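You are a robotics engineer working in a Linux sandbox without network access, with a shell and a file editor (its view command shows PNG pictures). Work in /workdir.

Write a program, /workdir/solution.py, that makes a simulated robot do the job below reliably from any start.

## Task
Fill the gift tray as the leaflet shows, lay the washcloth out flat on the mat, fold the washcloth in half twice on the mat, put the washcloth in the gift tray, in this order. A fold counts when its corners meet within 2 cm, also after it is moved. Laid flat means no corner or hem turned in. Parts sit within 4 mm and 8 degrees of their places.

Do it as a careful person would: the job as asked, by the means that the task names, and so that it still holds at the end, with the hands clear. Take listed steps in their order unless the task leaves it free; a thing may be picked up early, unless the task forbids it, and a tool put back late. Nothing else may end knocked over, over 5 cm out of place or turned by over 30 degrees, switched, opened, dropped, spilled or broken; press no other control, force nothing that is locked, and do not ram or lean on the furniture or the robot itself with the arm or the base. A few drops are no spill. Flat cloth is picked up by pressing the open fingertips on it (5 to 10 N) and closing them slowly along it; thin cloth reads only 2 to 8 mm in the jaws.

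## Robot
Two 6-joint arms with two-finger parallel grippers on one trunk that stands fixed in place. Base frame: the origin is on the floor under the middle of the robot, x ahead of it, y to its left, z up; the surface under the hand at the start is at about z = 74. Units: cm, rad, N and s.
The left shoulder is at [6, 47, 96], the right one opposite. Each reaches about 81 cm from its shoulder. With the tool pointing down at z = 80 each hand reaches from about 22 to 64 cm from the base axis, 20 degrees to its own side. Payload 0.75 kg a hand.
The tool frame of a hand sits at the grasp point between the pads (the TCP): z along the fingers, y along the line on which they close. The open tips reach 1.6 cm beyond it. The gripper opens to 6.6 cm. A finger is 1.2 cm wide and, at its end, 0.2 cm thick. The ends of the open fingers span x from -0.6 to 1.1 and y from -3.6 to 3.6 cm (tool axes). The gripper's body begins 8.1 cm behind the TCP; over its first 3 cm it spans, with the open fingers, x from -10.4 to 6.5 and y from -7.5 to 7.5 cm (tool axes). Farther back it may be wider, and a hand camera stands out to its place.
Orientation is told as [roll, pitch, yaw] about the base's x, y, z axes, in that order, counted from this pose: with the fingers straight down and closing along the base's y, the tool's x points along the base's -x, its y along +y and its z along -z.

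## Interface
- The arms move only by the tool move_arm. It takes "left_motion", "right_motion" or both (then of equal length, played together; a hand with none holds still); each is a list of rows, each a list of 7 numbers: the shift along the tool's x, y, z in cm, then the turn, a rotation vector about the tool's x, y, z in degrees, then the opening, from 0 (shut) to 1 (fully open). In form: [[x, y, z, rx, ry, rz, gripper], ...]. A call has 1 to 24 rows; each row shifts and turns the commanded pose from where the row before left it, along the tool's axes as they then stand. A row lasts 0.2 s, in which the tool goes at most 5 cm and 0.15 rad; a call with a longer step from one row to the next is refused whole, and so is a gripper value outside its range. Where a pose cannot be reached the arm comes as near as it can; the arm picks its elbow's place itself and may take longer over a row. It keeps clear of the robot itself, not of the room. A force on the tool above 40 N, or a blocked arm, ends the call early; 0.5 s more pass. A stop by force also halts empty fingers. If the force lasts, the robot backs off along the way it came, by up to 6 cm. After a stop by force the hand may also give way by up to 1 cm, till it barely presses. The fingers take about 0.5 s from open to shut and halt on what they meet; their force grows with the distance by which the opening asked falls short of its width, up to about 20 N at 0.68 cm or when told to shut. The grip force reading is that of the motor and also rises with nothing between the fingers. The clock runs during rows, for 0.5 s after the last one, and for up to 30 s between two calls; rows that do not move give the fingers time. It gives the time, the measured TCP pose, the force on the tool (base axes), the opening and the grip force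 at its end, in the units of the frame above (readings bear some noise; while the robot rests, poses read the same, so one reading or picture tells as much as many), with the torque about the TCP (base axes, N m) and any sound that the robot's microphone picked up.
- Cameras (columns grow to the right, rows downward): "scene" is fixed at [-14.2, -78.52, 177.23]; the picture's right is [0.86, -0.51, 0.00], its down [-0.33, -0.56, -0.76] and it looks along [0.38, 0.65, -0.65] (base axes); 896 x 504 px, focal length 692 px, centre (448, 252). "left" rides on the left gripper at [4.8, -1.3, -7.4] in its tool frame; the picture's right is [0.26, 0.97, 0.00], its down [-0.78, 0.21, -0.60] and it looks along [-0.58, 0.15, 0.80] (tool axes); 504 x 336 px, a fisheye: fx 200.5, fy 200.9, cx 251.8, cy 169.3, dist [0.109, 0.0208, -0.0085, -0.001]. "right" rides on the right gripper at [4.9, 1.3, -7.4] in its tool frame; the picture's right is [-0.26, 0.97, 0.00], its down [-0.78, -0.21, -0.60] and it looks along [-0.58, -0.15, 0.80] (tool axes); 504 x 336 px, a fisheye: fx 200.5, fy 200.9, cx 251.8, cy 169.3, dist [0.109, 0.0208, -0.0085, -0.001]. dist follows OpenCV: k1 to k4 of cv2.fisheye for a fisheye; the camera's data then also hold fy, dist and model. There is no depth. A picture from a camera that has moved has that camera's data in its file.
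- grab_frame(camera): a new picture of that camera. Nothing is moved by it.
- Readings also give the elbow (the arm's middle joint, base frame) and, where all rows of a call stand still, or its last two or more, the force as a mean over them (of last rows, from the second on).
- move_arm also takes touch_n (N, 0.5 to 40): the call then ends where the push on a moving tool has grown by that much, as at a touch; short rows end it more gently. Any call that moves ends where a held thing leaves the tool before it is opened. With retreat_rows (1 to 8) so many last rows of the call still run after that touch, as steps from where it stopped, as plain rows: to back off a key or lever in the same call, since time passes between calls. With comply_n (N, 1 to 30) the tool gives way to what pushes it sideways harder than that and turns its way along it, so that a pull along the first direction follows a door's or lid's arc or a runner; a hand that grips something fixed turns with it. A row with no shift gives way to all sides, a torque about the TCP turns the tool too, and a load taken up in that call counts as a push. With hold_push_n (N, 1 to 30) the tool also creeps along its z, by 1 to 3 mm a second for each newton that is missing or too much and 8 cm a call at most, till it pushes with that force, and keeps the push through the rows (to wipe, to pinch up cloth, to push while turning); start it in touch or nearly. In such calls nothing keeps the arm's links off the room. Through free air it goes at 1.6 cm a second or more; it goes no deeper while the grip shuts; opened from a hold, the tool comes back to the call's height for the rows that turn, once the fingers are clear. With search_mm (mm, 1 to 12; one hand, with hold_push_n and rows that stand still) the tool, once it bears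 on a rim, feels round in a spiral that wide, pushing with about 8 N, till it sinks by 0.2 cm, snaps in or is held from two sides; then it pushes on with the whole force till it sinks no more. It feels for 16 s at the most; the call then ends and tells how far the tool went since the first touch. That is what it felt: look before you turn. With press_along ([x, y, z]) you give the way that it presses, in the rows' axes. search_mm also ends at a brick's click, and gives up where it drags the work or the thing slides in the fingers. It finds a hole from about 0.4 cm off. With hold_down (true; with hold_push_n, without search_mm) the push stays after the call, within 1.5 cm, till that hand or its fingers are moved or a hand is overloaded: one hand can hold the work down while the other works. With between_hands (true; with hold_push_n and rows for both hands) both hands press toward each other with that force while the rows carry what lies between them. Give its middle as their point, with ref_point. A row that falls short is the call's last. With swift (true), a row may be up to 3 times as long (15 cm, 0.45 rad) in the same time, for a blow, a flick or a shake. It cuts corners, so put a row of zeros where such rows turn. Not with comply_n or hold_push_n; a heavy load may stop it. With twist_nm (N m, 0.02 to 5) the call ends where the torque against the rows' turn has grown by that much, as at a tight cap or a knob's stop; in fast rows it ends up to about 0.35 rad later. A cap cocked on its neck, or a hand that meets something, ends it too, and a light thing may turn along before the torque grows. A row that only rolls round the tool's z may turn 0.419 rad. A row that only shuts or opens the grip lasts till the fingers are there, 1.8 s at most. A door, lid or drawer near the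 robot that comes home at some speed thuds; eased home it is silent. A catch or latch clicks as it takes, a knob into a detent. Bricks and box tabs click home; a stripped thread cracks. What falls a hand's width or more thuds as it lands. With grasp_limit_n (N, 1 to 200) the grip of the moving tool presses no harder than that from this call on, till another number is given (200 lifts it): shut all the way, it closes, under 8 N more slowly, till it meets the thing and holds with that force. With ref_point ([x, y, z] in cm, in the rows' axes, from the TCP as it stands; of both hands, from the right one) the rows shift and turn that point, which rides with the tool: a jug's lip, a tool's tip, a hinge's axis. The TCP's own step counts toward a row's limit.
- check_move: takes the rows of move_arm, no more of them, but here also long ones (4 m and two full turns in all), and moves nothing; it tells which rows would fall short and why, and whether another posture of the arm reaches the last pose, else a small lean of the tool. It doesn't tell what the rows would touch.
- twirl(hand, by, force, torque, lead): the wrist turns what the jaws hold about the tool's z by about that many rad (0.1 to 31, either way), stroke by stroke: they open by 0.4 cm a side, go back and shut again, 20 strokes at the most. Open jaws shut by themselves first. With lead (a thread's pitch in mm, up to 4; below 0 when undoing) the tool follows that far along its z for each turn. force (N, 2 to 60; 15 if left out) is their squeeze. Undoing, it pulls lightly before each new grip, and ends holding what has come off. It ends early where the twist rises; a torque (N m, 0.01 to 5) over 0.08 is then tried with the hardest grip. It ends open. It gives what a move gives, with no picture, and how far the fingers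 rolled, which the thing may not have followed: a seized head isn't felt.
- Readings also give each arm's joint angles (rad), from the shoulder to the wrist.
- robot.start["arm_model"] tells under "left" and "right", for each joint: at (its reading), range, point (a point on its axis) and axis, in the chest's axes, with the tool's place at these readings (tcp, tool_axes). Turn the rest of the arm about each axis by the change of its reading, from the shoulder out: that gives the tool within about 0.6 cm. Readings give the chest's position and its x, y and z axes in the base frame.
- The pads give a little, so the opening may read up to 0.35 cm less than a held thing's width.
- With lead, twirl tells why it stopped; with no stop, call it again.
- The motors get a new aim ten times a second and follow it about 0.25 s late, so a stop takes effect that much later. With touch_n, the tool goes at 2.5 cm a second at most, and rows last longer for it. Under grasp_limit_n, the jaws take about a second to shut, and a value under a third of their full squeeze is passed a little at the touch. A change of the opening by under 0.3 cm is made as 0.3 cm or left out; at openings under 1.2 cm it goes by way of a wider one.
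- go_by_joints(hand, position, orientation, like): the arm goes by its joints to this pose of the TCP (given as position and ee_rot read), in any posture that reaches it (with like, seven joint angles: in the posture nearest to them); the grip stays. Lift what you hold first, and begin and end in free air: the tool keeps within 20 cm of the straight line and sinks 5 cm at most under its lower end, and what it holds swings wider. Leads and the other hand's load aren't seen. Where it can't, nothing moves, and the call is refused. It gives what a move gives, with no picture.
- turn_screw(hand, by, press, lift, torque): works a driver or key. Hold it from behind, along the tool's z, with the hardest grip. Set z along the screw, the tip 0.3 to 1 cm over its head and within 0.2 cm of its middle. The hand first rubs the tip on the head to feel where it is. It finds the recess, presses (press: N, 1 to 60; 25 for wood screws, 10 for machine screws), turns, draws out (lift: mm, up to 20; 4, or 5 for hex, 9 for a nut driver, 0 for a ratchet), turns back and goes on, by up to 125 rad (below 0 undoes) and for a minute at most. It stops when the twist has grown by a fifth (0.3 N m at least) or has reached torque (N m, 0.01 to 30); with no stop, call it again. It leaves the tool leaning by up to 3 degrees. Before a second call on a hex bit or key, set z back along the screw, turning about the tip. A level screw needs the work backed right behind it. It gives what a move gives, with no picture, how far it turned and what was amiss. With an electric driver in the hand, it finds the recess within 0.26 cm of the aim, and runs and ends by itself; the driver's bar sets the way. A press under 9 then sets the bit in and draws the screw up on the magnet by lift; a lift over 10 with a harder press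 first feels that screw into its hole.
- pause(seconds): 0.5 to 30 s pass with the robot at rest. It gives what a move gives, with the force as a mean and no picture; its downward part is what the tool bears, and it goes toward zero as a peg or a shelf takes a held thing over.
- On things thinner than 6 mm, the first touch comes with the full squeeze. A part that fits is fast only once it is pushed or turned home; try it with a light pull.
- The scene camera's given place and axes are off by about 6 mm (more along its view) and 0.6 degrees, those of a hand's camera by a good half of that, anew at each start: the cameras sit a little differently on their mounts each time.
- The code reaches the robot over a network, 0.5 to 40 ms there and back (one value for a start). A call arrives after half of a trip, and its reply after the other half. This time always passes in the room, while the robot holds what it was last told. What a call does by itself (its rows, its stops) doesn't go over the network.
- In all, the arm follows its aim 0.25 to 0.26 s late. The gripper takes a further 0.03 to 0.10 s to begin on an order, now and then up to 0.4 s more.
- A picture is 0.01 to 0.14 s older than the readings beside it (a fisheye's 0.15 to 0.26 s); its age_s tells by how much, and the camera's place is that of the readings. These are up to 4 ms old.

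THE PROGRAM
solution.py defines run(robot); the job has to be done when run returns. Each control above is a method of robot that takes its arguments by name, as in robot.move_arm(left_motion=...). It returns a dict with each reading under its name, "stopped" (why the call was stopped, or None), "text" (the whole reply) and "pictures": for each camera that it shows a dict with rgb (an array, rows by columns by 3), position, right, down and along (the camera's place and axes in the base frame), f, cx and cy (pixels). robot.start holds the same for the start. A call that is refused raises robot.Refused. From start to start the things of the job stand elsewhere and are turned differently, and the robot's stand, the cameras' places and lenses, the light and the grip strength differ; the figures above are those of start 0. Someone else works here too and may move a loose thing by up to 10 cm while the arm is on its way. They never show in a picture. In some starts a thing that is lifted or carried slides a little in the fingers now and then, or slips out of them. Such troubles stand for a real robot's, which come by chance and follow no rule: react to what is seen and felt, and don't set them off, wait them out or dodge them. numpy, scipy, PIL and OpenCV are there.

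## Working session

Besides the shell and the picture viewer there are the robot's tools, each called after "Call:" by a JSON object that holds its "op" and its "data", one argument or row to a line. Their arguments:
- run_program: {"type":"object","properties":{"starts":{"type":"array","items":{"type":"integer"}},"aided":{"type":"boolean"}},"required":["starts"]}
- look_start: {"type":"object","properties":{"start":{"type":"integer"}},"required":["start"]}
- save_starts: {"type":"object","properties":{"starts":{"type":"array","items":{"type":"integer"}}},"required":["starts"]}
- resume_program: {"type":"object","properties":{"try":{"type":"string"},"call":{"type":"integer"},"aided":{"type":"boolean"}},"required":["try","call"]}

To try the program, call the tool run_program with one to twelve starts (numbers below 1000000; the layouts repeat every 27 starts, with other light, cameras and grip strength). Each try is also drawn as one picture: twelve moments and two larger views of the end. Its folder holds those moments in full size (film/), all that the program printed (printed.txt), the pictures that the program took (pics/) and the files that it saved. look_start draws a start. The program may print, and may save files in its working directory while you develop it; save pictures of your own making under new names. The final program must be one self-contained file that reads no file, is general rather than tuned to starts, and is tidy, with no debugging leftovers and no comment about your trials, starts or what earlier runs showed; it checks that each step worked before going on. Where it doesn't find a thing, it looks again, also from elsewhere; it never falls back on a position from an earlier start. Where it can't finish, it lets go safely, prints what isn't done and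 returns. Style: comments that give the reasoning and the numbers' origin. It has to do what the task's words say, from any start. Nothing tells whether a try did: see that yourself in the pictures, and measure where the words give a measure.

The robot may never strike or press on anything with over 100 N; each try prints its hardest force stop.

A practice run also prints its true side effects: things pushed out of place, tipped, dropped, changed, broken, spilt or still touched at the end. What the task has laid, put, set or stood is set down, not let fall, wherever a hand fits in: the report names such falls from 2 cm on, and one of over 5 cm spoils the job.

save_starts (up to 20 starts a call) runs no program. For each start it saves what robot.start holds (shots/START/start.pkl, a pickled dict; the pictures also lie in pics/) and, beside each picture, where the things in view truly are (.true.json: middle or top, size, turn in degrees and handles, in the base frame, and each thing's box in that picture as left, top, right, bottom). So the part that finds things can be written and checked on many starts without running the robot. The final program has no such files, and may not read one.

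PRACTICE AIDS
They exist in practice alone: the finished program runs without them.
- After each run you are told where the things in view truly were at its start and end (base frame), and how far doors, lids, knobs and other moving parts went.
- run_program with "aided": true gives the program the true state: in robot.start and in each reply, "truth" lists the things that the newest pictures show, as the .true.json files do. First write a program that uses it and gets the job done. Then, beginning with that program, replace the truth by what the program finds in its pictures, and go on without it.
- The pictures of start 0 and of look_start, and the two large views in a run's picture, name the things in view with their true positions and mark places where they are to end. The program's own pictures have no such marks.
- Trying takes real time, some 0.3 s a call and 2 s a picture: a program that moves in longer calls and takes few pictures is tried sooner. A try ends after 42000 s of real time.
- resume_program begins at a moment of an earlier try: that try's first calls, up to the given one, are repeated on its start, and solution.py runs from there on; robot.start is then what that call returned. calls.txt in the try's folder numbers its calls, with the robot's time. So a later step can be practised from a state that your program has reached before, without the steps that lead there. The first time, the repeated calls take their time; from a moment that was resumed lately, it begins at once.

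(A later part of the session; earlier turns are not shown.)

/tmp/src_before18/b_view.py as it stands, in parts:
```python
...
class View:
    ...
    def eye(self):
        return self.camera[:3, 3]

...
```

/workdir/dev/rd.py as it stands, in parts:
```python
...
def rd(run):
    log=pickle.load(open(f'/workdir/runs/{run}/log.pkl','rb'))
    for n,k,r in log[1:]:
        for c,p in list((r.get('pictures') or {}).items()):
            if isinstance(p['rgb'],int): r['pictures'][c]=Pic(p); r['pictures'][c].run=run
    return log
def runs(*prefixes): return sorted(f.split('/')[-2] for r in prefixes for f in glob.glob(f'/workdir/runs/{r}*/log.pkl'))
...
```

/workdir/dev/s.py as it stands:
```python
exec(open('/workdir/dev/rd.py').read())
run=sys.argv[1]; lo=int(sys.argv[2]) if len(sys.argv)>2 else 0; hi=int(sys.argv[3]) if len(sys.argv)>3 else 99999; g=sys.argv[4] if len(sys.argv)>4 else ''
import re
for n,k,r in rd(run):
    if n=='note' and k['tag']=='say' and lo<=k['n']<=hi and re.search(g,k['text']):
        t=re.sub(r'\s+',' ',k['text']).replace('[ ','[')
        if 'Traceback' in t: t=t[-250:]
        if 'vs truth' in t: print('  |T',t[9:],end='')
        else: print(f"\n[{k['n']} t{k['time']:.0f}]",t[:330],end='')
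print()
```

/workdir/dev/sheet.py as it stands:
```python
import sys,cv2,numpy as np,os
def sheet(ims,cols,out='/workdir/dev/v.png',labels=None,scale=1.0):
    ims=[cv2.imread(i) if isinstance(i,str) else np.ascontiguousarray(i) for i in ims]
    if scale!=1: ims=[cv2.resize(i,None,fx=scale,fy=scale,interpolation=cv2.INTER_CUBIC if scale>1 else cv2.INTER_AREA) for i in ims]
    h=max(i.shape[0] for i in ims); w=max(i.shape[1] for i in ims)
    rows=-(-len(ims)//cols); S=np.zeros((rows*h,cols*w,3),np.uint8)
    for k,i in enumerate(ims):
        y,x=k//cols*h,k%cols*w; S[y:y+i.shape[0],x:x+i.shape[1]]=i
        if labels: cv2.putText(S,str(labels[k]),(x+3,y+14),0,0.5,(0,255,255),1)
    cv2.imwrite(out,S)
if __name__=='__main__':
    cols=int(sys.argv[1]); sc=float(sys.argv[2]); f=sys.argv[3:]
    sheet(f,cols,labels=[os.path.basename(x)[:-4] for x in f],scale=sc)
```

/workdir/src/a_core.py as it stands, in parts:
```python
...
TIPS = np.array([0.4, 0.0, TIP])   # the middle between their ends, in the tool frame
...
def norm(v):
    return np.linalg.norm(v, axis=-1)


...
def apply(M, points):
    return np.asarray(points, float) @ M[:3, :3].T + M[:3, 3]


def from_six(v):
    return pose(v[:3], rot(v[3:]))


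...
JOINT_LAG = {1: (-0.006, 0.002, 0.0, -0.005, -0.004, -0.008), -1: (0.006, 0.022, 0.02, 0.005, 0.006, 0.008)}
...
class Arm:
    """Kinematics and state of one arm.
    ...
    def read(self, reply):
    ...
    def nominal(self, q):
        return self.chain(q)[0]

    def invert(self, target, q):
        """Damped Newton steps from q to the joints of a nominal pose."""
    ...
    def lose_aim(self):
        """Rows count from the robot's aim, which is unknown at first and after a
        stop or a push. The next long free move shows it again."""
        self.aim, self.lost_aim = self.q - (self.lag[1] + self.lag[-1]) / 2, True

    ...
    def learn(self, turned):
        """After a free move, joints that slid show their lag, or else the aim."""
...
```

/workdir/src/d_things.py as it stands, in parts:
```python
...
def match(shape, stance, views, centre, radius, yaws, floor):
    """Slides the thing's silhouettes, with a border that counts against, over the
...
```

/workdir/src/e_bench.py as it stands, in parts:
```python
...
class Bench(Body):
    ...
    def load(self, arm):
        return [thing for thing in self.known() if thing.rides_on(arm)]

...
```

```bash
cd /workdir; python3 dev/s.py 029_start423 0 2000 . | cut -c1-130 | grep -v -E "sweep|way " | sed -n 1,112p
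```

```text
[48 t58] audit stock tray -0.01,-0.06,-0.05,-0d | insert 0.03,0.03,0.02,0d | card r -0.07,-0.04,0.02,0d | card -0.07,-0.04,0.02,0d
[48 t58] tray shift [10. -3. 0.]
[51 t66] refit tray [0.03 0.01 0. -0. -0. 0.06] 0.76 111  |T  [0.02 -0.05 -0.05] -0.4
[55 t72] take tray [-0.15 -0.2 0.05] [0.3 -0.2 0.8]
[56 t73] width 0.57 24.6
[68 t92] refit card rest [0.03 0.11 -0.02 0.06 -0.08 -0.19] 0.84 104  |T  [-0.03 0.07 0. ] 0.2
[71 t97] take card rest [0.01 0.12 0.07] [-0.1 -1. 0.7]
[72 t98] width 3.12 24.7
[76 t104] refit card rest held [-0.01 0.04 0.01 -0.03 0.57 0.18] 0.78 65  |T  [-0.08 -0.03 -0.1 ] 0.6
[77 t105] set down card rest [-0.11 0.07 -0.06 0. 0.01 0. ] [-0.6 0.4 13.1]
[82 t113] refit insert [-0.12 0.02 0.01 -0.16 -0.19 0.08] 0.88 245  |T  [-0.09 0.05 0.04] 0.2
[85 t116] STOP stopped in row 5 (left hand): the force on the tool changed by as much as was asked; the commanded pose now lies on
[96 t139] refit insert [0. 0.01 -0. -0.07 -0.08 -0.03] 0.94 343  |T  [-0.11 0.02 0.05] 0.3
[98 t142] take insert [-0.04 -0.13 0.26] [0.2 -0.6 1.1]
[99 t143] width 5.74 25.1
[103 t148] refit insert held [0.01 0.03 0.03 -0.02 0.01 -0.05] 0.83 278  |T  [-0.16 -0.02 0.01] 0.1
[104 t149] set down insert [0.21 -0.17 -0.05 -0. -0. -0. ] [-4.7 6.1 7.3]
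[117 t168] refit insert [-0.03 -0.01 0.01 -0.01 0.07 -0.05] 0.91 316  |T  [-0.08 0. 0.01] 0.3
[121 t172] take insert [0.33 0.23 0.6 ] [0.9 -0.4 2.3]
[122 t173] width 5.74 24.9
[126 t181] refit insert held [0.04 -0.03 -0.04 -0.16 0.5 0.3 ] 0.77 250  |T  [-0.01 -0.1 -0.02] -0.5
[126 t181] refit tray [-0. -0.03 0. 0. 0. 0.01] 0.84 148  |T  [0.02 -0.05 -0.11] 0.1
[145 t203] seated insert [-0.01 -0.08 0.12 -2.2 0.77 -0.16] 0.22
[151 t210] seated insert [-0.01 0.18 0.02 -0.24 0.33 1.52] 0.2
[151 t210] LOST the insert is not in its seat
[172 t244] refit insert [0.02 -0.14 -0.11 -1.28 0.51 -0.1 ] 0.91 318
[176 t249] take insert [-0.19 -0.03 0.07] [0.7 -1.3 0.5]
[177 t250] width 5.74 25.2
[181 t254] refit insert held [0.09 -0.04 0. -0.36 -0.6 -0.04] 0.8 252  |T  [0.1 -0.01 -0.05] 0.3
[181 t254] refit tray [-0.01 -0.05 -0. -0.01 0. -0.44] 0.69 103  |T  [-0.11 0. -0.02] -0.2
[193 t270] refit insert held [-0.14 0.01 0.39 0.17 5.92 0.14] 0.83 259
[196 t273] refit insert held [-0.02 -0.02 0.03 -0.46 0.18 0.04] 0.83 259
[197 t274] set down insert [-0.15 -0.01 0.05 -0. 0. -0. ] [-0.3 0.5 7.7]
[199 t278] LOST the insert would not go into the tray
[215 t302] refit insert [-0.02 -0.26 -0.21 -4.09 2.14 -0.31] 0.36 125
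[215 t302] LOST the insert is no longer where it was
[237 t333] refit insert [0.02 -0.03 -0.03 -0.16 0.15 -0.07] 0.87 305
[240 t336] take insert [-0.13 -0.14 0.06] [0.5 0.9 0.7]
[241 t337] width 5.74 25.2
[245 t341] refit insert held [0.03 -0.06 -0.04 -0.66 0.79 -0.27] 0.82 259  |T  [-0.01 -0.11 -0.04] -0.3
[245 t341] refit tray [0.07 0.01 0. -0. 0. -0.22] 0.78 119  |T  [0.04 -0.04 -0.09] -0.3
[263 t361] seated insert [0.02 0.08 0.05 -0. 0.32 0.82] 0.85
[263 t361] refit insert [0.03 0.08 0.06 0. 0.17 0.84] 0.88 303  |T  [0.06 -0.04 -0.06] -0.4
[266 t368] refit card rest [0.04 -0.02 -0.09 -0.19 0.07 0.17] 0.78 120  |T  [-0.05 0.1 -0.09] -0.5
[268 t372] take card [0.05 -0.01 0.17] [1.2 1. 0.2]
[269 t373] width 0.19 25.7
[273 t380] refit card held [0.1 -0.05 0.01 -0.28 -0.47 -0.01] 0.51 46  |T  [0.03 -0.09 -0.14] 0.2
[273 t380] refit insert [-0.02 -0.02 -0. -0.04 -0.08 -0.23] 0.84 165  |T  [0.05 -0.06 -0.06] -0.6
[275 t383] tap [-0.31 0.01 -0.11 -0.17 0.67 0.08] [-0.6 -0.1 5.8]
[293 t405] refit insert [0.09 0.06 0.04 -0.06 -0.12 -0.39] 0.87 177  |T  [0.07 -0.08 -0.02] -0.0
[293 t405] seated card [-0.05 -0.12 -0.03 -0.94 -0.5 -0.43] 0.63
[293 t405] refit insert [0. 0. 0. -0.06 -0.12 -0. ] 0.87 177  |T  [0.07 -0.08 -0.01] -0.0
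[296 t410] refit soap [0.06 0.05 -0.21 -0.05 0.1 -0.34] 0.84 92  |T  [0.02 -0.09 -0.41] -0.2
[298 t413] take soap [-0.1 0.14 0.15] [1.2 -0.4 1.1]
[299 t414] width 5.93 25.2
[303 t419] refit soap held [0.03 -0.12 -0.23 2.48 0. -0.18] 0.72 72  |T  [0.06 -0.27 -0.69] 0.0
[303 t419] refit insert [-0. 0.01 -0.05 -0.06 -0.25 0.01] 0.85 235  |T  [0.07 -0.08 -0.06] -0.0
[321 t439] refit insert [0.03 0.3 -0.01 0.03 -0.07 0.98] 0.85 243  |T  [0.1 -0.03 -0.07] -0.0
[321 t439] seated soap [0. 0.12 -0.19 1.94 0.74 -0.86] 0.64
[321 t439] refit insert [-0. -0.01 0. 0.13 -0.13 0.09] 0.83 215  |T  [0.09 -0.03 -0.07] 0.0
[324 t444] refit candle [0.06 -0.35 -0.05 -0.01 -0.01 0.01] 0.29 26  |T  [0.02 2.99 -0.22] 1.0
[324 t444] LOST the candle is no longer where it was
[331 t451] refit insert [0.09 0.02 0.01 0.14 -0.01 -0.28] 0.79 125  |T  [0.1 -0.03 -0.03] 0.1
[340 t470] refit candle [0.51 0.39 0.51 3.95 -4.7 -0. ] 0.81 71  |T  [0.1 -0.01 -0.32] 1.1
[342 t473] take candle [-0.05 0.19 0.13] [0.2 -0.5 1.1]
[343 t474] width 4.07 25.0
[347 t480] refit candle held [-0.03 0.01 0.09 0.06 0.06 -0. ] 0.7 53  |T  [0.09 0.02 -0.29] 1.2
[347 t480] refit insert [0.02 -0.05 -0.06 0.04 0.02 -0.29] 0.75 88  |T  [0.12 -0.08 -0.08] -0.2
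[364 t500] refit insert [0.02 -0.18 -0.03 0.06 0.02 -1.73] 0.84 76  |T  [-0.04 -0.11 -0.12] 0.1
[364 t500] seated candle [0.02 0.02 -0.1 0.13 0.27 1.8 ] 0.79
[364 t500] refit insert [0.01 0. 0.02 0.03 -0. 0.03] 0.81 59  |T  [-0.03 -0.11 -0.1 ] 0.1
[367 t503] refit bottle [0.3 0.02 0.2 0.21 0.02 0.04] 0.77 112  |T  [0.11 0.01 -0.11] 24.2
[370 t507] take bottle [-0.04 -0.21 0.22] [0.1 -0.5 1.2]
[371 t508] width 3.0 25.3
[375 t515] refit bottle held [0. -0. -0.05 0.13 -0.64 -0.02] 0.64 62  |T  [-0. -0.02 -0.16] 24.2
[375 t515] refit insert [0.18 0.07 0.06 0.07 0.17 -0.23] 0.8 153  |T  [0.15 -0.03 -0.04] -0.1
[390 t534] refit insert [0.31 0.11 0. -0.07 0.17 -0.55] 0.81 174  |T  [0.17 -0.11 -0.04] 0.3
[390 t534] seated bottle [-0.22 -0.02 -0.02 0.13 0.18 -0.06] 0.76
[390 t534] refit insert [0. 0. -0.01 -0.06 0.13 0.01] 0.81 166  |T  [0.17 -0.11 -0.05] 0.3
[393 t538] refit lip balm [0.25 0.02 -0.03 -0.47 0.09 -0.03] 0.28 40
[393 t538] LOST the lip balm is no longer where it was
[400 t545] LOST the fallen lip balm cannot be gripped
[406 t557] refit insert [0.02 0.02 -0.05 0.47 -0.03 -0.37] 0.71 102  |T  [0.09 -0.03 -0.09] 0.4
[412 t564] LOST the fallen lip balm cannot be gripped
[418 t577] refit insert [0.01 -0.05 -0.02 -0.01 -0.03 -0.41] 0.71 80  |T  [0.07 -0.08 -0.07] 0.3
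[427 t591] refit lip balm [0.44 -0.99 -0.03 -0.16 0.09 -0.07] 0.24 34
[427 t591] LOST the lip balm is no longer where it was
[433 t598] LOST the fallen lip balm cannot be gripped
[439 t610] refit insert [-0.03 0.02 -0.02 0.44 -0.01 -0.25] 0.74 121  |T  [0.05 -0.02 -0.1 ] 0.5
[445 t618] LOST the fallen lip balm cannot be gripped
[451 t630] refit insert [-0.06 0.03 -0.04 0.42 -0.04 -0.39] 0.71 104  |T  [0. -0.03 -0.09] 0.4
[463 t648] LOST the fallen lip balm cannot be gripped
[469 t660] refit insert [-0. -0.01 0.02 0.14 0.01 -0.3 ] 0.76 130  |T  [0.05 -0.06 -0.04] 0.4
[478 t677] refit lip balm [-0.2 -1.14 0.02 -6.65 4.19 -0.36] 0.4 55
[478 t677] LOST the lip balm is no longer where it was
[484 t685] st(things[shape], lambda: self.pack(shape)) ~~~~~~~~~~~~^^^^^^^^^^^^^^^^^^^^^^^^^^^^^^^^^^^^^^^^^ File "solution.py", l
[492 t699] flat? [27.1 18.71 19.24 11.14] 5.96 267 [51.43 11.09 63.98 24.96 59.57 43.68 49.91 38.15]
[492 t699] pair 0.0
[492 t699] one hand left [64.94 31.22] 0.74
[495 t704] tip moved [0.37 -0.24] [87. 106.]
[499 t708] pinch left off [0.64 -0.02 0.13] F [-6.8 2.4 10. ] w 0.0 lean 12
[499 t708] LOST the left hand missed the cloth
[507 t720] flat? [26.46 20.8 16.99 11.26] 5.1 278 [52.44 11.38 65.57 27.51 59.67 43.45 49.97 37.73]
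[507 t720] pair 0.0
[507 t720] one hand left [60.25 43.17] 0.92
[510 t723] tip moved [-0.52 -0.36] [98. 79.]
[514 t728] pinch left off [0.48 -0.05 0.1 ] F [-0.5 1.1 16.3] w 0.3 lean 0
[523 t745] flat? [27.06 12.69 31.71 11.58] 3.61 310 [31.43 1.77 36.25 -9.96 52.31 17.38 44.18 25.63]
[523 t745] pair 1.61 [52.29 17.37] sq 0.64 cost 0.00 [36.16 -8.96] sq 0.74 cost 0.00
[526 t750] tip moved [-0.29 -0.41] [124. 99.]
[530 t755] pinch left off [0.61 -0.39 0.22] F [-4.9 3.6 10. ] w 0.49 lean 0
```

```bash
cd /workdir; cat dev/tt.py dev/mv.py | cut -c1-250; python3 dev/s.py 029_start423 120 200 'sweep|way|seated|LOST' | cut -c1-150; python3 dev/s.py 029_start425 90 168 'sweep|way|seated|LOST' | cut -c1-150
```

```text
exec(open('/workdir/dev/rd.py').read())
# true pose of a part in its host per call: tt.py RUN part host lo hi
run,part,host,lo,hi=sys.argv[1:6]; C=calls(rd(run)); tr={}
nm={s.name.split()[-1]:TN[s.name] for s in SHAPES}
for i,(n,k,r) in enumerate(C):
    tr={**tr,**tdict(r.get('truth'))}
    if int(lo)<=i+1<=int(hi) and n=='move_arm':
        a,b=tr[nm[part]],tr[nm[host]]; e=apply(inv(upright(*b['centre'],b['yaw'])),a['centre'])
        print(i+1,e.round(2),'yaw',round(wrap(a['yaw']-b['yaw']),1),'tilt',a.get('tilt'),'| host',b['centre'],b['yaw'],b.get('tilt'),'F',r['right_contact_force'],'w',r['right_gripper_width'],'z',r['right_position'][2])
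exec(open('/workdir/dev/rd.py').read())
# truth changes over a run: mv.py RUN [lo hi] [min]
run=sys.argv[1]; lo,hi=(int(sys.argv[2]),int(sys.argv[3])) if len(sys.argv)>3 else (0,9999); mn=float(sys.argv[4]) if len(sys.argv)>4 else 1.0
log=rd(run); last={}; n=0
for nm,k,r in log:
    if nm=='note': continue
    if nm!='start': n+=1
    o=[]
    for name,a in tdict(r.get('truth')).items():
        if 'centre' not in a: continue
        c=np.array(a['centre'])
        if name in last and (norm(c-last[name][0])>mn or abs(a.get('tilt',0)-last[name][2])>8) and lo<=n<=hi: o.append(f"{name.split()[-1]} {last[name][0].round(1)}@{last[name][1]}>{c.round(1)} y{a.get('yaw',0):.0f} t{a.get('tilt',0):.0f}")
        last[name]=(c,n,a.get('tilt',0))
    if o: print(n,'; '.join(o))

[130 t185] way [1. 1. 0.]
[131 t187] sweep [-0.28 -0.28 -0.01] [-0.3 -0.29 -0.02 -4.48 3.24 -0.31] [0.1 -0.8 -0.6]
[132 t188] sweep [-0.28 0.5 -0.27] [-0.41 0.15 -0.29 -4.67 3.13 0.04] [2.8 2.5 1. ]
[133 t189] sweep [-0.28 0.9 -0.54] [-0.49 0.37 -0.44 -5.06 3.39 0.21] [2.8 1.7 -1. ]
[134 t190] sweep [-0.28 1.1 -0.54] [-0.47 0.84 -0.53 -4.5 3.35 0.48] [3.5 1.5 -1.1]
[135 t192] sweep [0.5 0.94 -0.7 ] [0.31 1.08 -0.77 -0.09 2.95 -0.18] [-2. -0.2 -0.8]
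[136 t194] sweep [0.75 1.19 -1.07] [0.3 1.04 -1.02 -0.49 3.67 -0.09] [3. -1.2 0.8]
[137 t195] sweep [0.3 1.04 -1.32] [0.44 1.06 -1.37 0.07 -0.09 -0.19] [-3.4 2.1 0.5]
[138 t196] sweep [0.44 1.06 -2.3 ] [0.2 0.99 -1.68 -0.12 0.56 0.21] [-6.1 3.1 22.5]
[145 t203] seated insert [-0.01 -0.08 0.12 -2.2 0.77 -0.16] 0.22
[151 t210] seated insert [-0.01 0.18 0.02 -0.24 0.33 1.52] 0.2
[151 t210] LOST the insert is not in its seat
[183 t257] way [1. 1. 0.]
[184 t259] sweep [-0.28 -0.28 -0.01] [-0.34 -0.37 -0.05 -4.57 3.26 0.09] [0.3 0. -0.2]
[185 t260] sweep [0.5 -0.28 -0.3 ] [0.19 -0.2 -0.35 -4.55 3.17 -0.33] [2.8 -2.8 -1.8]
[186 t261] sweep [0.7 -0.28 -0.48] [0.48 -0.26 -0.51 -4.29 0.24 -0.09] [-2.6 0.6 0.7]
[187 t263] sweep [0.58 0.5 -0.7 ] [0.41 0.15 -0.61 -4.69 0.33 -0.23] [1.9 0. -0.7]
[188 t264] sweep [0.58 0.75 -0.78] [0.47 0.46 -0.74 -4.69 0.27 0.11] [2.6 1.3 0.9]
[189 t265] sweep [0.47 0.46 -1.1 ] [0.27 0.6 -0.94 -0.23 0.16 -0.09] [-4.5 1.6 5. ]
[190 t267] sweep [0.27 0.6 -2.3 ] [0.08 0.61 -1.43 0.14 0.37 -0.02] [-10.8 2.7 21.3]
[199 t278] LOST the insert would not go into the tray

[100 t143] way [1. 1. 0.]
[101 t145] sweep [-0.28 -0.28 -0.01] [-0.15 -0.34 0.1 -4.71 3.15 -0.18] [0.8 -0.4 5.5]
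[102 t146] sweep [-0.28 0.5 -0.15] [-0.01 0.2 -0.09 -5.04 2.88 -0.04] [3.9 1.8 -1. ]
[103 t148] sweep [-0.28 0.7 -0.54] [-0.07 0.61 -0.53 -4.82 3.17 0.25] [1.9 1.9 0.7]
[104 t150] sweep [0.5 0.71 -0.7 ] [0.41 0.7 -0.71 -0.12 3.22 -0.54] [-3.2 -2. -0.7]
[105 t152] sweep [0.75 0.96 -1.07] [0.75 0.86 -1.09 -0.26 2.89 -0.89] [3. -2.2 0.6]
[106 t153] sweep [0.75 0.86 -1.39] [0.94 0.83 -1.48 -0.01 -0.15 -0.66] [-3.1 0.1 0.3]
[107 t155] sweep [0.94 0.83 -2.3 ] [0.93 0.76 -1.73 -0.35 0.08 -0.51] [-3.7 -1.3 22.9]
[114 t161] seated insert [-0.09 -0.12 0.1 -0.29 2.82 0.75] 0.19
[120 t168] seated insert [0.02 -0.02 0.19 -0.26 1.28 1.56] 0.13
[120 t168] LOST the insert is not in its seat
[153 t220] way [1. 1. 0.]
[154 t222] sweep [-0.28 -0.28 -0.01] [-0.12 -0.38 0.1 -4.66 2.96 -0.08] [0.6 0.4 3.4]
[155 t224] sweep [0.5 -0.28 -0.15] [0.31 -0.15 -0.12 -4.4 3.09 -0.66] [3.1 -2.2 -3.2]
[156 t225] sweep [0.7 -0.28 -0.48] [0.64 -0.4 -0.19 -4.9 -0.01 0.15] [-6. -0.1 8.7]
[157 t227] sweep [0.74 0.5 -0.44] [0.88 0.38 -0.37 -4.78 0.01 0.14] [4.8 0.6 -2.7]
[158 t228] sweep [0.74 0.75 -0.78] [0.84 0.55 -0.71 -4.77 0.08 0.14] [2.9 1.3 0.3]
[159 t230] sweep [0.84 0.55 -1.1 ] [0.81 0.74 -1.12 0.29 -0.07 -0.17] [-4. 0. -0.8]
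[160 t231] sweep [0.81 0.74 -2.3 ] [0.76 0.6 -1.82 -0.32 0.17 -0.3 ] [-1.5 0. 19. ]
[167 t238] seated insert [0.02 0.11 0.05 0.09 0.4 -0.38] 0.91
```

```bash
cd /workdir; python3 dev/mv.py 029_start423 120 400 0.5 | cut -c1-200; echo; python3 dev/mv.py 029_start425 90 300 0.5 | cut -c1-200
```

```text
123 insert [41.8 -0.3 75.7]@122>[41.6 -0.4 76.4] y-82 t1
124 insert [41.6 -0.4 76.4]@123>[ 36.5 -66.4  85. ] y135 t1
127 insert [ 36.5 -66.4  85. ]@126>[ 40.9 -55.9  79.4] y133 t5
128 insert [ 40.9 -55.9  79.4]@127>[ 41.  -55.9  78.8] y134 t5
131 insert [ 40.9 -55.7  78.7]@130>[ 40.9 -55.7  77.8] y134 t5
132 insert [ 40.9 -55.7  77.8]@131>[ 40.7 -56.1  77.5] y134 t6
134 balm [ 44.1 -45.8  77.7]@133>[ 43.7 -46.1  77.7] y134 t0
135 insert [ 40.3 -56.6  77.3]@134>[ 39.6 -56.2  77. ] y134 t4
140 tray [ 46.8 -49.4  75.2]@139>[ 46.1 -49.4  77. ] y134 t7; insert [ 39.6 -56.4  76.2]@139>[ 39.  -56.2  79.3] y134 t8; candle [ 49.1 -40.8  77. ]@139>[ 48.7 -40.8  77.8] y133 t7; bottle [ 49.6 -52.
143 tray [ 46.2 -49.4  77. ]@142>[ 51.3 -44.3  78. ] y134 t12; insert [ 39.  -56.2  79.4]@142>[ 44.4 -51.   81.1] y134 t13; candle [ 48.7 -40.7  77.8]@142>[ 56.  -33.7  77.6] y133 t12; bottle [ 49.2 -
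146 tray [ 51.4 -44.3  78. ]@145>[ 47.1 -56.7  75.2] y134 t0; insert [ 44.4 -51.1  81. ]@145>[ 40.1 -63.6  77.8] y136 t20; candle [ 56.  -33.7  77.6]@145>[ 51.4 -46.2  77. ] y133 t0; bottle [ 59.  -43
178 insert [ 40.  -63.6  77.8]@177>[ 39.9 -63.4  79.1] y136 t20
179 insert [ 39.9 -63.4  79.1]@178>[ 39.1 -57.6  80.2] y134 t1
182 insert [ 39.1 -57.5  80.2]@181>[ 40.  -63.9  79.6] y134 t5
183 insert [ 40.  -63.9  79.6]@182>[ 40.  -63.9  78.9] y134 t5
184 insert [ 40.  -63.9  78.9]@183>[ 40.1 -63.9  77.9] y134 t5
185 insert [ 40.1 -63.9  77.9]@184>[ 39.6 -63.7  77.6] y133 t5
191 insert [ 39.2 -64.2  77. ]@190>[ 39.2 -64.   81.1] y134 t6
194 insert [ 39.3 -64.   81.1]@193>[ 40.1 -63.7  79.3] y136 t20
197 insert [ 40.1 -63.7  79.3]@196>[ 40.1 -63.7  77.9] y136 t20
198 insert [ 40.1 -63.7  77.9]@197>[ 40.1 -63.7  77. ] y137 t6
242 insert [ 40.  -63.8  77. ]@241>[ 39.7 -63.5  78.2] y136 t6
243 insert [ 39.7 -63.5  78.2]@242>[ 38.  -57.4  80.2] y134 t1
246 insert [ 37.8 -57.3  80.2]@245>[ 38.5 -63.7  79.5] y133 t6
247 insert [ 38.5 -63.7  79.5]@246>[ 38.5 -63.7  78.8] y134 t5
249 insert [ 38.4 -63.4  78.7]@248>[ 38.6 -63.6  77.9] y134 t5
251 tray [ 45.9 -56.6  75.2]@250>[ 45.4 -57.   75.2] y134 t0; insert [ 38.6 -63.6  77.9]@250>[ 37.9 -64.2  77.4] y134 t5; candle [ 50.4 -46.1  77. ]@250>[ 49.8 -46.5  77. ] y132 t0; bottle [ 54.  -53.
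253 insert [ 37.8 -64.3  77.3]@252>[ 38.2 -64.9  77.1] y135 t2; balm [ 46.9 -45.   75.3]@252>[ 46.8 -45.5  75.3] y164 t90
254 insert [ 38.2 -64.9  77.1]@253>[ 38.3 -65.   76.6] y135 t2
270 card [30.1  0.  78.5]@269>[30.1  0.1 80.7] y-62 t1
271 card [30.1  0.1 80.7]@270>[ 40.8 -64.2  84. ] y134 t1
274 card [ 40.9 -64.2  84. ]@273>[ 38.8 -66.7  82.4] y134 t1
275 card [ 38.8 -66.7  82.4]@274>[ 38.8 -66.7  81. ] y134 t0
276 card [ 38.8 -66.7  81. ]@275>[ 37.8 -67.4  82.4] y134 t13
277 card [ 37.8 -67.4  82.4]@276>[ 37.8 -67.4  81.8] y134 t13
279 card [ 37.8 -67.4  81.8]@278>[ 37.8 -67.5  81.2] y134 t13
282 card [ 37.6 -67.8  80.7]@281>[ 37.6 -66.8  80.6] y135 t6
284 card [ 37.5 -66.8  80.6]@283>[ 37.2 -66.7  80.2] y134 t7
300 soap [ 56.1 -51.8  76.9]@299>[ 55.9 -51.8  77.9] y134 t1
301 soap [ 55.9 -51.8  77.9]@300>[ 42.1 -62.5  82.9] y134 t1
304 soap [ 42.1 -62.5  82.8]@303>[ 39.2 -65.6  82. ] y134 t9
305 soap [ 39.2 -65.6  82. ]@304>[ 39.3 -65.5  81.3] y134 t9
308 soap [ 39.4 -65.3  81.3]@307>[ 39.3 -65.3  80.4] y134 t9
309 soap [ 39.3 -65.3  80.4]@308>[ 39.7 -65.   80.1] y133 t9
311 insert [ 37.9 -64.9  76. ]@310>[ 38.4 -65.   76. ] y135 t0; soap [ 39.7 -64.9  80. ]@310>[ 40.1 -65.4  79.8] y134 t8; card [ 37.5 -66.9  79.4]@310>[ 38.  -67.   79.4] y134 t0
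314 soap [ 40.1 -65.5  79.1]@313>[ 40.  -65.4  78.4] y134 t2
344 candle [ 50.1 -47.3  77. ]@343>[ 49.9 -47.4  78.4] y134 t1
345 candle [ 49.9 -47.4  78.4]@344>[ 50.  -71.3  82.7] y134 t1
348 candle [ 50.  -71.3  82.6]@347>[ 43.4 -70.3  81.6] y133 t10
349 candle [ 43.4 -70.3  81.6]@348>[ 43.5 -70.1  80.9] y133 t10
352 candle [ 43.4 -70.3  81. ]@351>[ 43.5 -70.2  79.7] y133 t10
356 candle [ 42.5 -69.7  79.5]@355>[ 42.8 -70.   79. ] y133 t0
357 candle [ 42.8 -70.   79. ]@356>[ 42.8 -70.   78.4] y133 t0
372 bottle [ 53.2 -54.9  78.1]@371>[ 53.3 -54.8  79.7] y109 t1
373 bottle [ 53.3 -54.8  79.7]@372>[ 31.9 -64.1  83.7] y109 t0
376 bottle [ 31.9 -64.1  83.6]@375>[ 34.1 -61.2  82.7] y108 t14
377 bottle [ 34.1 -61.2  82.7]@376>[ 34.1 -61.2  81.9] y108 t14
378 bottle [ 34.1 -61.2  81.9]@377>[ 34.1 -61.2  80.8] y108 t13
381 tray [ 45.1 -57.6  75.2]@380>[ 44.6 -57.5  75.2] y132 t0; insert [ 37.6 -64.6  76. ]@380>[ 36.9 -64.3  76. ] y133 t0; candle [ 42.5 -69.8  78.4]@380>[ 41.8 -69.7  78.4] y133 t0; bottle [ 33.5 -60.
382 bottle [ 33.2 -60.6  80.2]@381>[ 33.9 -61.   80. ] y109 t0
383 bottle [ 33.9 -61.   80. ]@382>[ 34.1 -61.1  79.5] y109 t0

93 insert [37.8 -3.9 75.7]@92>[37.3 -4.6 75.8] y-98 t1
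94 insert [37.3 -4.6 75.8]@93>[ 37.6 -42.4  84.4] y112 t1
95 insert [ 37.6 -42.4  84.4]@94>[ 37.7 -42.5  80.3] y112 t2
98 insert [ 37.7 -42.5  80.2]@97>[ 36.2 -48.6  79.5] y112 t5
99 insert [ 36.2 -48.6  79.5]@98>[ 36.4 -48.8  78.8] y113 t6
101 insert [ 36.3 -48.9  78.7]@100>[ 36.3 -48.8  77.9] y112 t5
102 insert [ 36.3 -48.8  77.9]@101>[ 35.8 -48.9  77.7] y112 t5
103 insert [ 35.8 -48.9  77.7]@102>[ 35.4 -49.1  77.3] y113 t5
104 insert [ 35.4 -49.1  77.3]@103>[ 35.2 -48.6  77.1] y112 t2
109 tray [ 44.3 -44.4  75.2]@108>[ 43.9 -44.5  77. ] y112 t8; insert [ 35.  -48.2  76. ]@108>[ 34.8 -48.3  79.2] y112 t8; candle [ 49.7 -37.5  77. ]@108>[ 49.4 -37.5  77.8] y112 t8; bottle [ 45.6 -48.
112 tray [ 43.9 -44.5  77. ]@111>[ 50.7 -41.9  77.8] y111 t11; insert [ 34.8 -48.3  79.2]@111>[ 41.6 -45.5  80.6] y111 t12; candle [ 49.4 -37.5  77.8]@111>[ 57.4 -34.4  77.9] y111 t11; bottle [ 45.6 -
115 tray [ 50.7 -41.9  77.8]@114>[ 46.  -46.9  75.2] y127 t0; insert [ 41.6 -45.5  80.6]@114>[ 37.9 -53.   76.9] y127 t20; candle [ 57.4 -34.4  77.9]@114>[ 51.9 -36.9  77. ] y127 t0; bottle [ 59.2 -43
147 insert [ 37.9 -53.   76.9]@146>[ 38.  -53.   78.3] y126 t20
148 insert [ 38.  -53.   78.3]@147>[ 38.  -46.6  80.2] y127 t1
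151 insert [ 38.  -46.6  80.2]@150>[ 37.8 -52.8  79.5] y127 t5
152 insert [ 37.8 -52.8  79.5]@151>[ 38.1 -53.   78.9] y127 t5
154 insert [ 38.2 -53.1  78.9]@153>[ 38.  -53.   77.9] y127 t4
155 insert [ 38.  -53.   77.9]@154>[ 37.5 -52.7  77.7] y126 t4
157 tray [ 45.7 -46.6  75.2]@156>[ 45.2 -46.7  75.2] y126 t0; insert [ 37.6 -52.4  77.7]@156>[ 36.9 -52.7  77.4] y127 t5; candle [ 51.9 -36.7  77. ]@156>[ 51.3 -36.7  77. ] y126 t0; bottle [ 55.  -45.
160 insert [ 36.7 -52.9  76.7]@159>[ 36.8 -52.8  76. ] y126 t0
176 card [30.1  0.  78.5]@175>[29.8 -0.6 79.7] y-101 t1; rest [30.1  0.  75.5]@175>[29.8 -0.6 75.5] y-100 t0
177 card [29.8 -0.6 79.7]@176>[ 38.7 -52.1  83.9] y126 t1
180 card [ 38.7 -52.1  83.9]@179>[ 36.8 -54.1  82.3] y127 t0
181 card [ 36.8 -54.1  82.3]@180>[ 36.9 -54.1  81. ] y127 t0
182 card [ 36.9 -54.1  81. ]@181>[ 35.6 -54.8  82.4] y126 t13
183 card [ 35.6 -54.8  82.4]@182>[ 35.7 -55.   81.9] y126 t14
184 card [ 35.7 -55.   81.9]@183>[ 35.7 -55.   81.2] y126 t14
185 card [ 35.7 -55.   81.2]@184>[ 35.3 -55.2  80.9] y126 t14
187 card [ 35.2 -55.2  80.8]@186>[ 35.3 -54.5  80.9] y126 t5
191 card [ 35.3 -54.5  80. ]@190>[ 35.4 -54.6  79.4] y126 t1
205 soap [ 56.3 -42.8  76.9]@204>[ 56.1 -43.   77.6] y125 t1
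206 soap [ 56.1 -43.   77.6]@205>[ 40.8 -50.4  83.2] y126 t0
209 soap [ 40.7 -50.4  83.1]@208>[ 37.6 -53.1  81.8] y125 t10
210 soap [ 37.6 -53.1  81.8]@209>[ 37.4 -53.   81.1] y125 t10
211 soap [ 37.4 -53.   81.1]@210>[ 37.5 -53.   80.1] y125 t10
212 soap [ 37.5 -53.   80.1]@211>[ 37.9 -52.8  79.8] y124 t11
214 tray [ 44.4 -46.6  75.2]@213>[ 44.7 -46.2  75.2] y126 t0; candle [ 50.6 -36.7  77. ]@213>[ 50.7 -36.2  77. ] y126 t0; bottle [ 53.7 -45.6  78.1]@213>[ 54.  -45.1  78.1] y122 t0
215 insert [ 36.6 -52.3  76. ]@214>[ 36.7 -52.9  76. ] y127 t0; soap [ 38.2 -52.8  79.3]@214>[ 38.4 -53.4  79.5] y126 t7; card [ 35.9 -54.2  79.4]@214>[ 36.1 -54.8  79.4] y128 t0
216 card [ 36.1 -54.8  79.4]@215>[ 36.5 -55.1  79.4] y128 t0
218 soap [ 38.6 -53.5  78.9]@217>[ 38.5 -53.4  78.3] y125 t1
248 candle [ 51.  -36.9  77. ]@247>[ 51.1 -37.   78.4] y127 t0
249 candle [ 51.1 -37.   78.4]@248>[ 47.5 -60.7  82.5] y127 t0
252 candle [ 47.5 -60.7  82.5]@251>[ 41.2 -58.9  81.7] y127 t10
253 candle [ 41.2 -58.9  81.7]@252>[ 41.3 -58.9  81. ] y127 t10
254 candle [ 41.3 -58.9  81. ]@253>[ 41.1 -58.9  79.8] y127 t10
258 candle [ 40.3 -58.6  79.1]@257>[ 40.7 -58.7  78.8] y127 t1
275 bottle [ 54.  -45.8  78.1]@274>[ 54.  -45.8  79.5] y122 t1
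276 bottle [ 54.  -45.8  79.5]@275>[ 30.5 -51.4  83.7] y122 t0
279 bottle [ 30.4 -51.4  83.6]@278>[ 33.8 -49.2  82.8] y121 t14
280 bottle [ 33.8 -49.2  82.8]@279>[ 34.2 -49.2  82.2] y121 t13
281 bottle [ 34.2 -49.2  82.2]@280>[ 34.2 -49.2  81. ] y121 t13
282 bottle [ 34.2 -49.2  81. ]@281>[ 34.9 -49.2  80.7] y121 t13
284 bottle [ 35.1 -49.3  80.4]@283>[ 34.6 -49.2  80.4] y122 t1
285 bottle [ 34.6 -49.2  80.4]@284>[ 34.7 -49.2  79.5] y122 t1
300 balm [ 47.9 -41.8  75.3]@299>[ 48.  -42.3  75.3] y113 t90
```

```bash
cd /workdir; python3 dev/tt.py 029_start423 insert tray 136 147 | cut -c1-170; python3 dev/tt.py 029_start425 insert tray 105 116 | cut -c1-170; grep -n "TRAY_RIM\|INSERT_TOP\|BAY" src/c_shapes.py src/d_things.py | head; for r in $(ls -d runs/027* runs/028* runs/029* | xargs -n1 basename); do echo -n "$r: "; python3 dev/s.py $r 0 2000 '] take ' | sed -E 's/.*take ([a-z ]+) \[ *([-0-9. ]+)\].*/\2/' | awk '{printf "%s ", $3}'; echo; done
```

```text
136 [ 0.11 10.19  1.6 ] yaw 0.0 tilt 5 | host [47.0, -49.1, 75.2] 134.0 0 F [3.0, -1.2, 0.8] w 5.74 z 78.47
137 [ 0.04 10.11  1.3 ] yaw 0.0 tilt 1 | host [46.9, -49.1, 75.2] 134.0 0 F [-3.4, 2.1, 0.5] w 5.74 z 78.12
138 [-0.03 10.04  1.  ] yaw 0.0 tilt 1 | host [47.0, -49.2, 75.2] 134.0 0 F [-6.1, 3.1, 22.5] w 5.74 z 77.81
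139 [-0.03 10.04  1.  ] yaw 0.0 tilt 1 | host [46.8, -49.4, 75.2] 134.0 0 F [1.4, 1.5, 1.2] w 6.57 z 77.88
140 [0.04 9.83 2.3 ] yaw 0.0 tilt 8 | host [46.1, -49.4, 77.0] 134.0 7 F [-0.3, 0.9, -6.7] w 6.57 z 81.32
143 [-0.03  9.62  3.1 ] yaw 0.0 tilt 13 | host [51.3, -44.3, 78.0] 134.0 12 F [-1.1, 0.1, -2.7] w 6.61 z 83.33
146 [-0.1   9.83  2.6 ] yaw 2.0 tilt 20 | host [47.1, -56.7, 75.2] 134.0 0 F [-0.5, 0.6, -0.9] w 6.61 z 90.74
105 [-0.01 10.29  1.5 ] yaw 1.0 tilt 2 | host [44.6, -44.7, 75.2] 111.0 0 F [3.0, -2.2, 0.6] w 5.74 z 78.53
106 [-0.09 10.18  1.1 ] yaw 0.0 tilt 1 | host [44.3, -44.4, 75.2] 112.0 0 F [-3.1, 0.1, 0.3] w 5.74 z 78.12
107 [-0.04 10.05  0.9 ] yaw 0.0 tilt 0 | host [44.3, -44.4, 75.2] 112.0 0 F [-3.7, -1.3, 22.9] w 5.74 z 77.87
108 [-0.04 10.05  0.8 ] yaw 0.0 tilt 0 | host [44.3, -44.4, 75.2] 112.0 0 F [0.6, -0.6, 21.3] w 6.57 z 77.85
109 [-0.11  9.86  2.2 ] yaw 0.0 tilt 8 | host [43.9, -44.5, 77.0] 112.0 8 F [0.0, 0.6, -5.9] w 6.6 z 81.44
112 [-0.1   9.79  2.8 ] yaw 0.0 tilt 12 | host [50.7, -41.9, 77.8] 111.0 11 F [-0.8, 0.0, -2.9] w 6.6 z 82.98
115 [ 0.   10.14  1.7 ] yaw 0.0 tilt 20 | host [46.0, -46.9, 75.2] 127.0 0 F [2.2, -1.0, -1.2] w 6.6 z 90.22
src/c_shapes.py:76:TRAY_FLOOR, TRAY_RIM, INSERT_TOP, POCKET_DEPTH = 0.5, 2.4, 3.0, 1.6
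src/c_shapes.py:78:             + [Block("any wood", 0.6, 27.6, TRAY_RIM, x=x) for x in (-10.3, 10.3)]
src/c_shapes.py:79:             + [Block("any wood", 21.2, 0.6, TRAY_RIM, y=y) for y in (-13.5, 13.5)]
src/c_shapes.py:80:             + [Block("any wood", 0.6, 0.6, TRAY_RIM, x, 6.9) for x in (-9.7, 9.7)], 180, own_edges=False,
src/c_shapes.py:82:                    for size in ((21.2, 27.6, 0), (21.2, 27.6, TRAY_RIM), (20.0, 26.4, TRAY_RIM))])
src/c_shapes.py:91:BAY = pose((0, 10.2, TRAY_FLOOR))
src/c_shapes.py:93:INSERT = Shape("insert", [Block("walnut", 19.8, 5.8, INSERT_TOP)], 360, lines=[
src/c_shapes.py:94:    polyline(rectangle(*POCKETS[CARD], 6.15, 0.35, INSERT_TOP)),
src/c_shapes.py:95:    polyline(rectangle(*POCKETS[SOAP], 6.15, 2.35, INSERT_TOP)),
src/c_shapes.py:96:    *(ring(*POCKETS[shape], radius, INSERT_TOP) for shape, radius in ((CANDLE, 2.175), (BOTTLE, 1.68), (BALM, 0.93)))])
027_start352:  
027_start360:  
027_start361:  
027_start364:  
027_start367:  
027_start370:  
027_start373:  
027_start376:  
027_start377:  
028_start382:  
028_start385:  
028_start387:  
028_start390:  
028_start393:  
028_start395:  
028_start396:  
028_start398:  
028_start404:  
029_start409:  
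029_start412:  
029_start414:  
029_start417:  
029_start420:  
029_start422:  
029_start423:  
029_start425:  
029_start431:  
```

```bash
cd /workdir; cat > dev/t_take.py <<'E'
exec(open('/workdir/dev/rd.py').read())
import re
for run in runs(*sys.argv[1:]):
    o=[]
    for n,k,r in rd(run):
        if n=='note' and k['tag']=='say' and k['text'].startswith('take '):
            m=re.match(r'take ([a-z ]+) \[([^\]]*)\]',k['text']); v=[float(x) for x in m.group(2).split()]
            o.append(f"{m.group(1).split()[-1][:2]}{v[2]:+.2f}")
    print(run[-3:],' '.join(o))
E
python3 dev/t_take.py 027 028 029
```

```text
352 tr+0.10 in-0.04 in-0.01 re+0.17 ca+0.02 so-0.19 ca-0.03 bo+0.09 ba+0.07 re+0.33
360 tr+0.13 in+0.01 in+0.41 in-0.93 in-0.03 in-0.09
361 tr+0.21 re-0.12 in+0.18 in+0.54 ca+0.35 so+0.09 ca+0.18 bo+0.07 ba+0.06 re+0.39
364 tr+0.27 in+0.04 in+0.21 re+0.17 ca+0.10 so-0.11 ca-0.15 bo-0.03 ba+0.09 re+0.07
367 in+0.11 in-0.07 re-0.13 ca+0.11 so-0.10 ca+0.01 bo+0.06 ba-0.01 re-0.02
370 tr-0.01 re+0.05 in+0.11 in+0.12 ca-0.15 so-0.13 ca-0.08 bo-0.09 ba+0.02 ba+0.02 re-0.35
373 tr-0.07 re-0.00 in-0.07 in+0.54 ca+0.40 so+0.09 ca+0.08 bo+0.11 ba-0.05 re+0.67
376 tr-0.05 re+0.20 in+0.07 in+0.45 ca+0.42 so-0.07 ca-0.05 bo+0.02 ba-0.10 re+0.03
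377 tr+0.11 in+0.01 in+0.38
382 tr+0.09 in-0.02 in+0.01 in+0.04 in-0.02
385 tr-0.07 re+0.35 in-0.02 in+0.20 in+0.04 in-0.92 in-0.01 re+0.06
387 tr+0.23 in+0.12 in+0.25
390 tr+0.32 in+0.17 in+0.27 in+0.01
393 tr+0.30 re-0.02 in+0.12 in+0.36 re+0.03
395 tr-0.11 re-0.15 in+0.24 in+0.31 re+0.54
396 tr+0.06 re+0.12 in-0.22 in-0.12 re+0.04
398 re-0.05 in+0.03 in+0.04 in+0.38 re+0.71
404 tr+0.24 in+0.02 in+0.19
409 tr-0.19 in+0.10 in-0.01 re+0.08 ca+0.19 so-0.00 ca-0.01 bo-0.01 ba-0.08 re+0.11
412 tr+0.13 re+0.25 in+0.09 in-0.08 in-0.93 in-0.94 in-0.19 ca-0.09 so-0.00 ca+0.18 bo+0.01 ba+0.23 re+0.69
414 tr+0.28 in+0.13 in+0.16 re+0.17 ca+0.32 so+0.06 ca+0.12 bo+0.00 ba+0.02 re+0.47
417 tr+0.02 in+0.07 in+0.18 re+0.44 ca+0.14 so-0.04 ca-0.10 bo-0.04 ba-0.00 re+0.22
420 tr+0.13 re-0.12 in+0.12 in+0.36 ca+0.25 so-0.16 ca-0.11 bo+0.01 ba-0.02 re+0.29
422 tr+0.05 re-0.01 in-0.90 in+0.14 in+0.20 in+0.39 ca-0.15 so+0.13 ca+0.07 bo-0.09 ba+0.12 re+0.38
423 tr+0.05 re+0.07 in+0.26 in+0.60 in+0.07 in+0.06 ca+0.17 so+0.15 ca+0.13 bo+0.22
425 re+0.07 in+0.09 in+0.36 in+0.14 ca+0.04 so+0.13 ca+0.11 bo+0.22 ba-0.36 ba+0.10 ba-1.18 ba-1.49 ba-0.96 ba-1.22 ba-1.23 ba-1.41 ba-1.49 ba-1.33
431 tr+0.37 in-0.16 in+0.43 re-0.18 ca+0.01 so+0.18 ca+0.24 bo-0.16 ba+0.20 re+0.31
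```

```bash
cd /workdir; cat > dev/t_lag0.py <<'E'
exec(open('/workdir/dev/rd.py').read())
# extract per-hand move lists -> /tmp/lag.pkl
out=[]
for run in runs('027','028','029'):
    log=rd(run)
    for h in ('left','right'):
        a=Arm(h,log[0][2]); seq=[]; n=0; q00=a.q.copy()
        for nm,k,r in log:
            if nm in('note','start'): continue
            n+=1
            if nm=='grab_frame': continue
            q0=a.q.copy(); a.read(r); rows=k.get(h+'_motion')
            T=np.eye(4); last=np.eye(4)
            for w in rows or []: T=T@from_six(np.r_[w[:3],np.radians(w[3:6])])
            seq.append(dict(n=n,rows=rows,T=T,q0=q0,q=a.q.copy(),F=a.force,w=a.width,stop=bool(rows) and (bool(r['stopped']) or 'out of reach' in r['text']),opt={x:v for x,v in k.items() if 'motion' not in x}))
        out.append((run,h,{k:v for k,v in log[0][2].items() if k!='pictures'}|{'pictures':{h:{x:y for x,y in log[0][2]['pictures'][h].items() if x!='rgb'}}},seq))
pickle.dump(out,open('/tmp/lag.pkl','wb'))
E
time python3 dev/t_lag0.py
```

```text
real	0m19.475s
user	0m19.358s
sys	0m0.300s
```

```bash
cd /workdir; cat > dev/t_lag1.py <<'E'
exec(open('/workdir/dev/rd.py').read())
D=pickle.load(open('/tmp/lag.pkl','rb'))
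def sim(kind,gain=0.7,slid_min=0.01,hg=0.0,LAG=JOINT_LAG):
    res=[]
    for run,h,st,seq in D:
        a=Arm(h,st); a.lag={w:np.array(LAG[w]) for w in LAG}; prevfree=True; way=np.zeros(6)
        for s in seq:
            if not s['rows']: a.q=s['q']; continue
            aim0=a.aim.copy(); cmd=a.nominal(a.aim); aim=a.aim; before=aim; rows=s['rows']
            # last leg direction: last 2 rows
            path=[aim]
            for i,w in enumerate(rows):
                cmd=cmd@from_six(np.r_[w[:3],np.radians(w[3:6])])
                if i%4==3 or i>=len(rows)-3: aim=a.invert(cmd,aim); path.append(aim)
            da=aim-aim0; dlast=path[-1]-path[max(0,len(path)-3)]
            simple=(np.sign(da)==np.sign(dlast))|(np.abs(da)<0.003)
            free=np.abs(s['F']).max()<4.5 and not s['stop'] and not s['opt'].get('hold_push_n')
            # prediction with a play operator
            pred=np.clip(s['q0'],aim+a.lag[1],aim+a.lag[-1])
            a.aim=aim; a.q=s['q']; turned=s['q']-s['q0']
            if free and prevfree and simple.all() and not a.lost_aim and np.abs(da).max()>0.003:
                e=apply(a.nominal(s['q']),TIPS)-apply(a.nominal(pred),TIPS)
                res.append((norm((a.nominal(s['q'])-a.nominal(s['q0']))[:3,3]),*e,*(s['q']-pred),s['opt'].get('touch_n',0)==20,*s['q'],*np.sign(turned),np.abs(turned[5]),h=='right'))
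            prevfree=free
            if s['stop'] or s['opt'].get('hold_push_n'): a.lose_aim(); continue
            if not free: continue
            t=np.where(simple,turned,0) if kind!='A' else np.where(simple,turned,dlast*3)
            if kind=='A':
                if not s['opt'].get('touch_n'): a.learn(t)
            else:
                slid=np.abs(t)>slid_min
                surplus=(a.q-a.aim-np.where(t>0,a.lag[1],a.lag[-1]))*slid
                g=1.0 if a.lost_aim else gain
                if not a.lost_aim and hg:
                    rev=slid*(np.sign(t)==-way)*(np.abs(t).max()<0.3)
                    d=np.clip(hg*surplus*rev*np.sign(t),-.002,.002); a.lag[1]=a.lag[1]+d; a.lag[-1]=a.lag[-1]-d
                way=np.where(slid,np.sign(t),way)
                a.aim=a.aim+g*surplus
                if a.lost_aim: a.lost_aim=slid.sum()<5
    return np.array(res)
def show(name,R):
    o=name
    for lab,m in (('short',R[:,0]<6),('descent',R[:,10]>0),('long',R[:,0]>=6)):
        e=R[m,1:4]; o+=f" | {lab} n{m.sum()} xy {np.sqrt((e[:,:2]**2).sum(1).mean()):.3f} z {e[:,2].mean():+.3f}~{e[:,2].std():.3f} p99 {np.percentile(norm(e),99):.2f}"
    print(o,flush=True)
if __name__=='__main__':
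    show('A',sim('A'))
    for g in (0.5,0.8): R=sim('B',g); show(f'B{g}',R)
    show('Bh',sim('B',0.7,hg=0.1))
    pickle.dump(R,open('/tmp/lagR.pkl','wb'))
E
time python3 dev/t_lag1.py
```

```text
A | short n3314 xy 0.235 z -0.032~0.234 p99 1.02 | descent n213 xy 0.184 z -0.094~0.179 p99 0.72 | long n3411 xy 0.256 z -0.008~0.301 p99 1.14
B0.5 | short n3318 xy 0.207 z -0.006~0.194 p99 0.82 | descent n211 xy 0.189 z -0.094~0.154 p99 0.67 | long n3373 xy 0.248 z +0.003~0.259 p99 1.02
B0.8 | short n3320 xy 0.230 z -0.004~0.207 p99 0.93 | descent n212 xy 0.238 z -0.074~0.183 p99 0.95 | long n3374 xy 0.298 z +0.000~0.290 p99 1.19
Bh | short n3320 xy 0.214 z -0.020~0.189 p99 0.80 | descent n212 xy 0.204 z -0.080~0.164 p99 0.77 | long n3388 xy 0.256 z -0.024~0.349 p99 1.17
real	2m49.210s
user	2m49.234s
sys	0m0.128s
```

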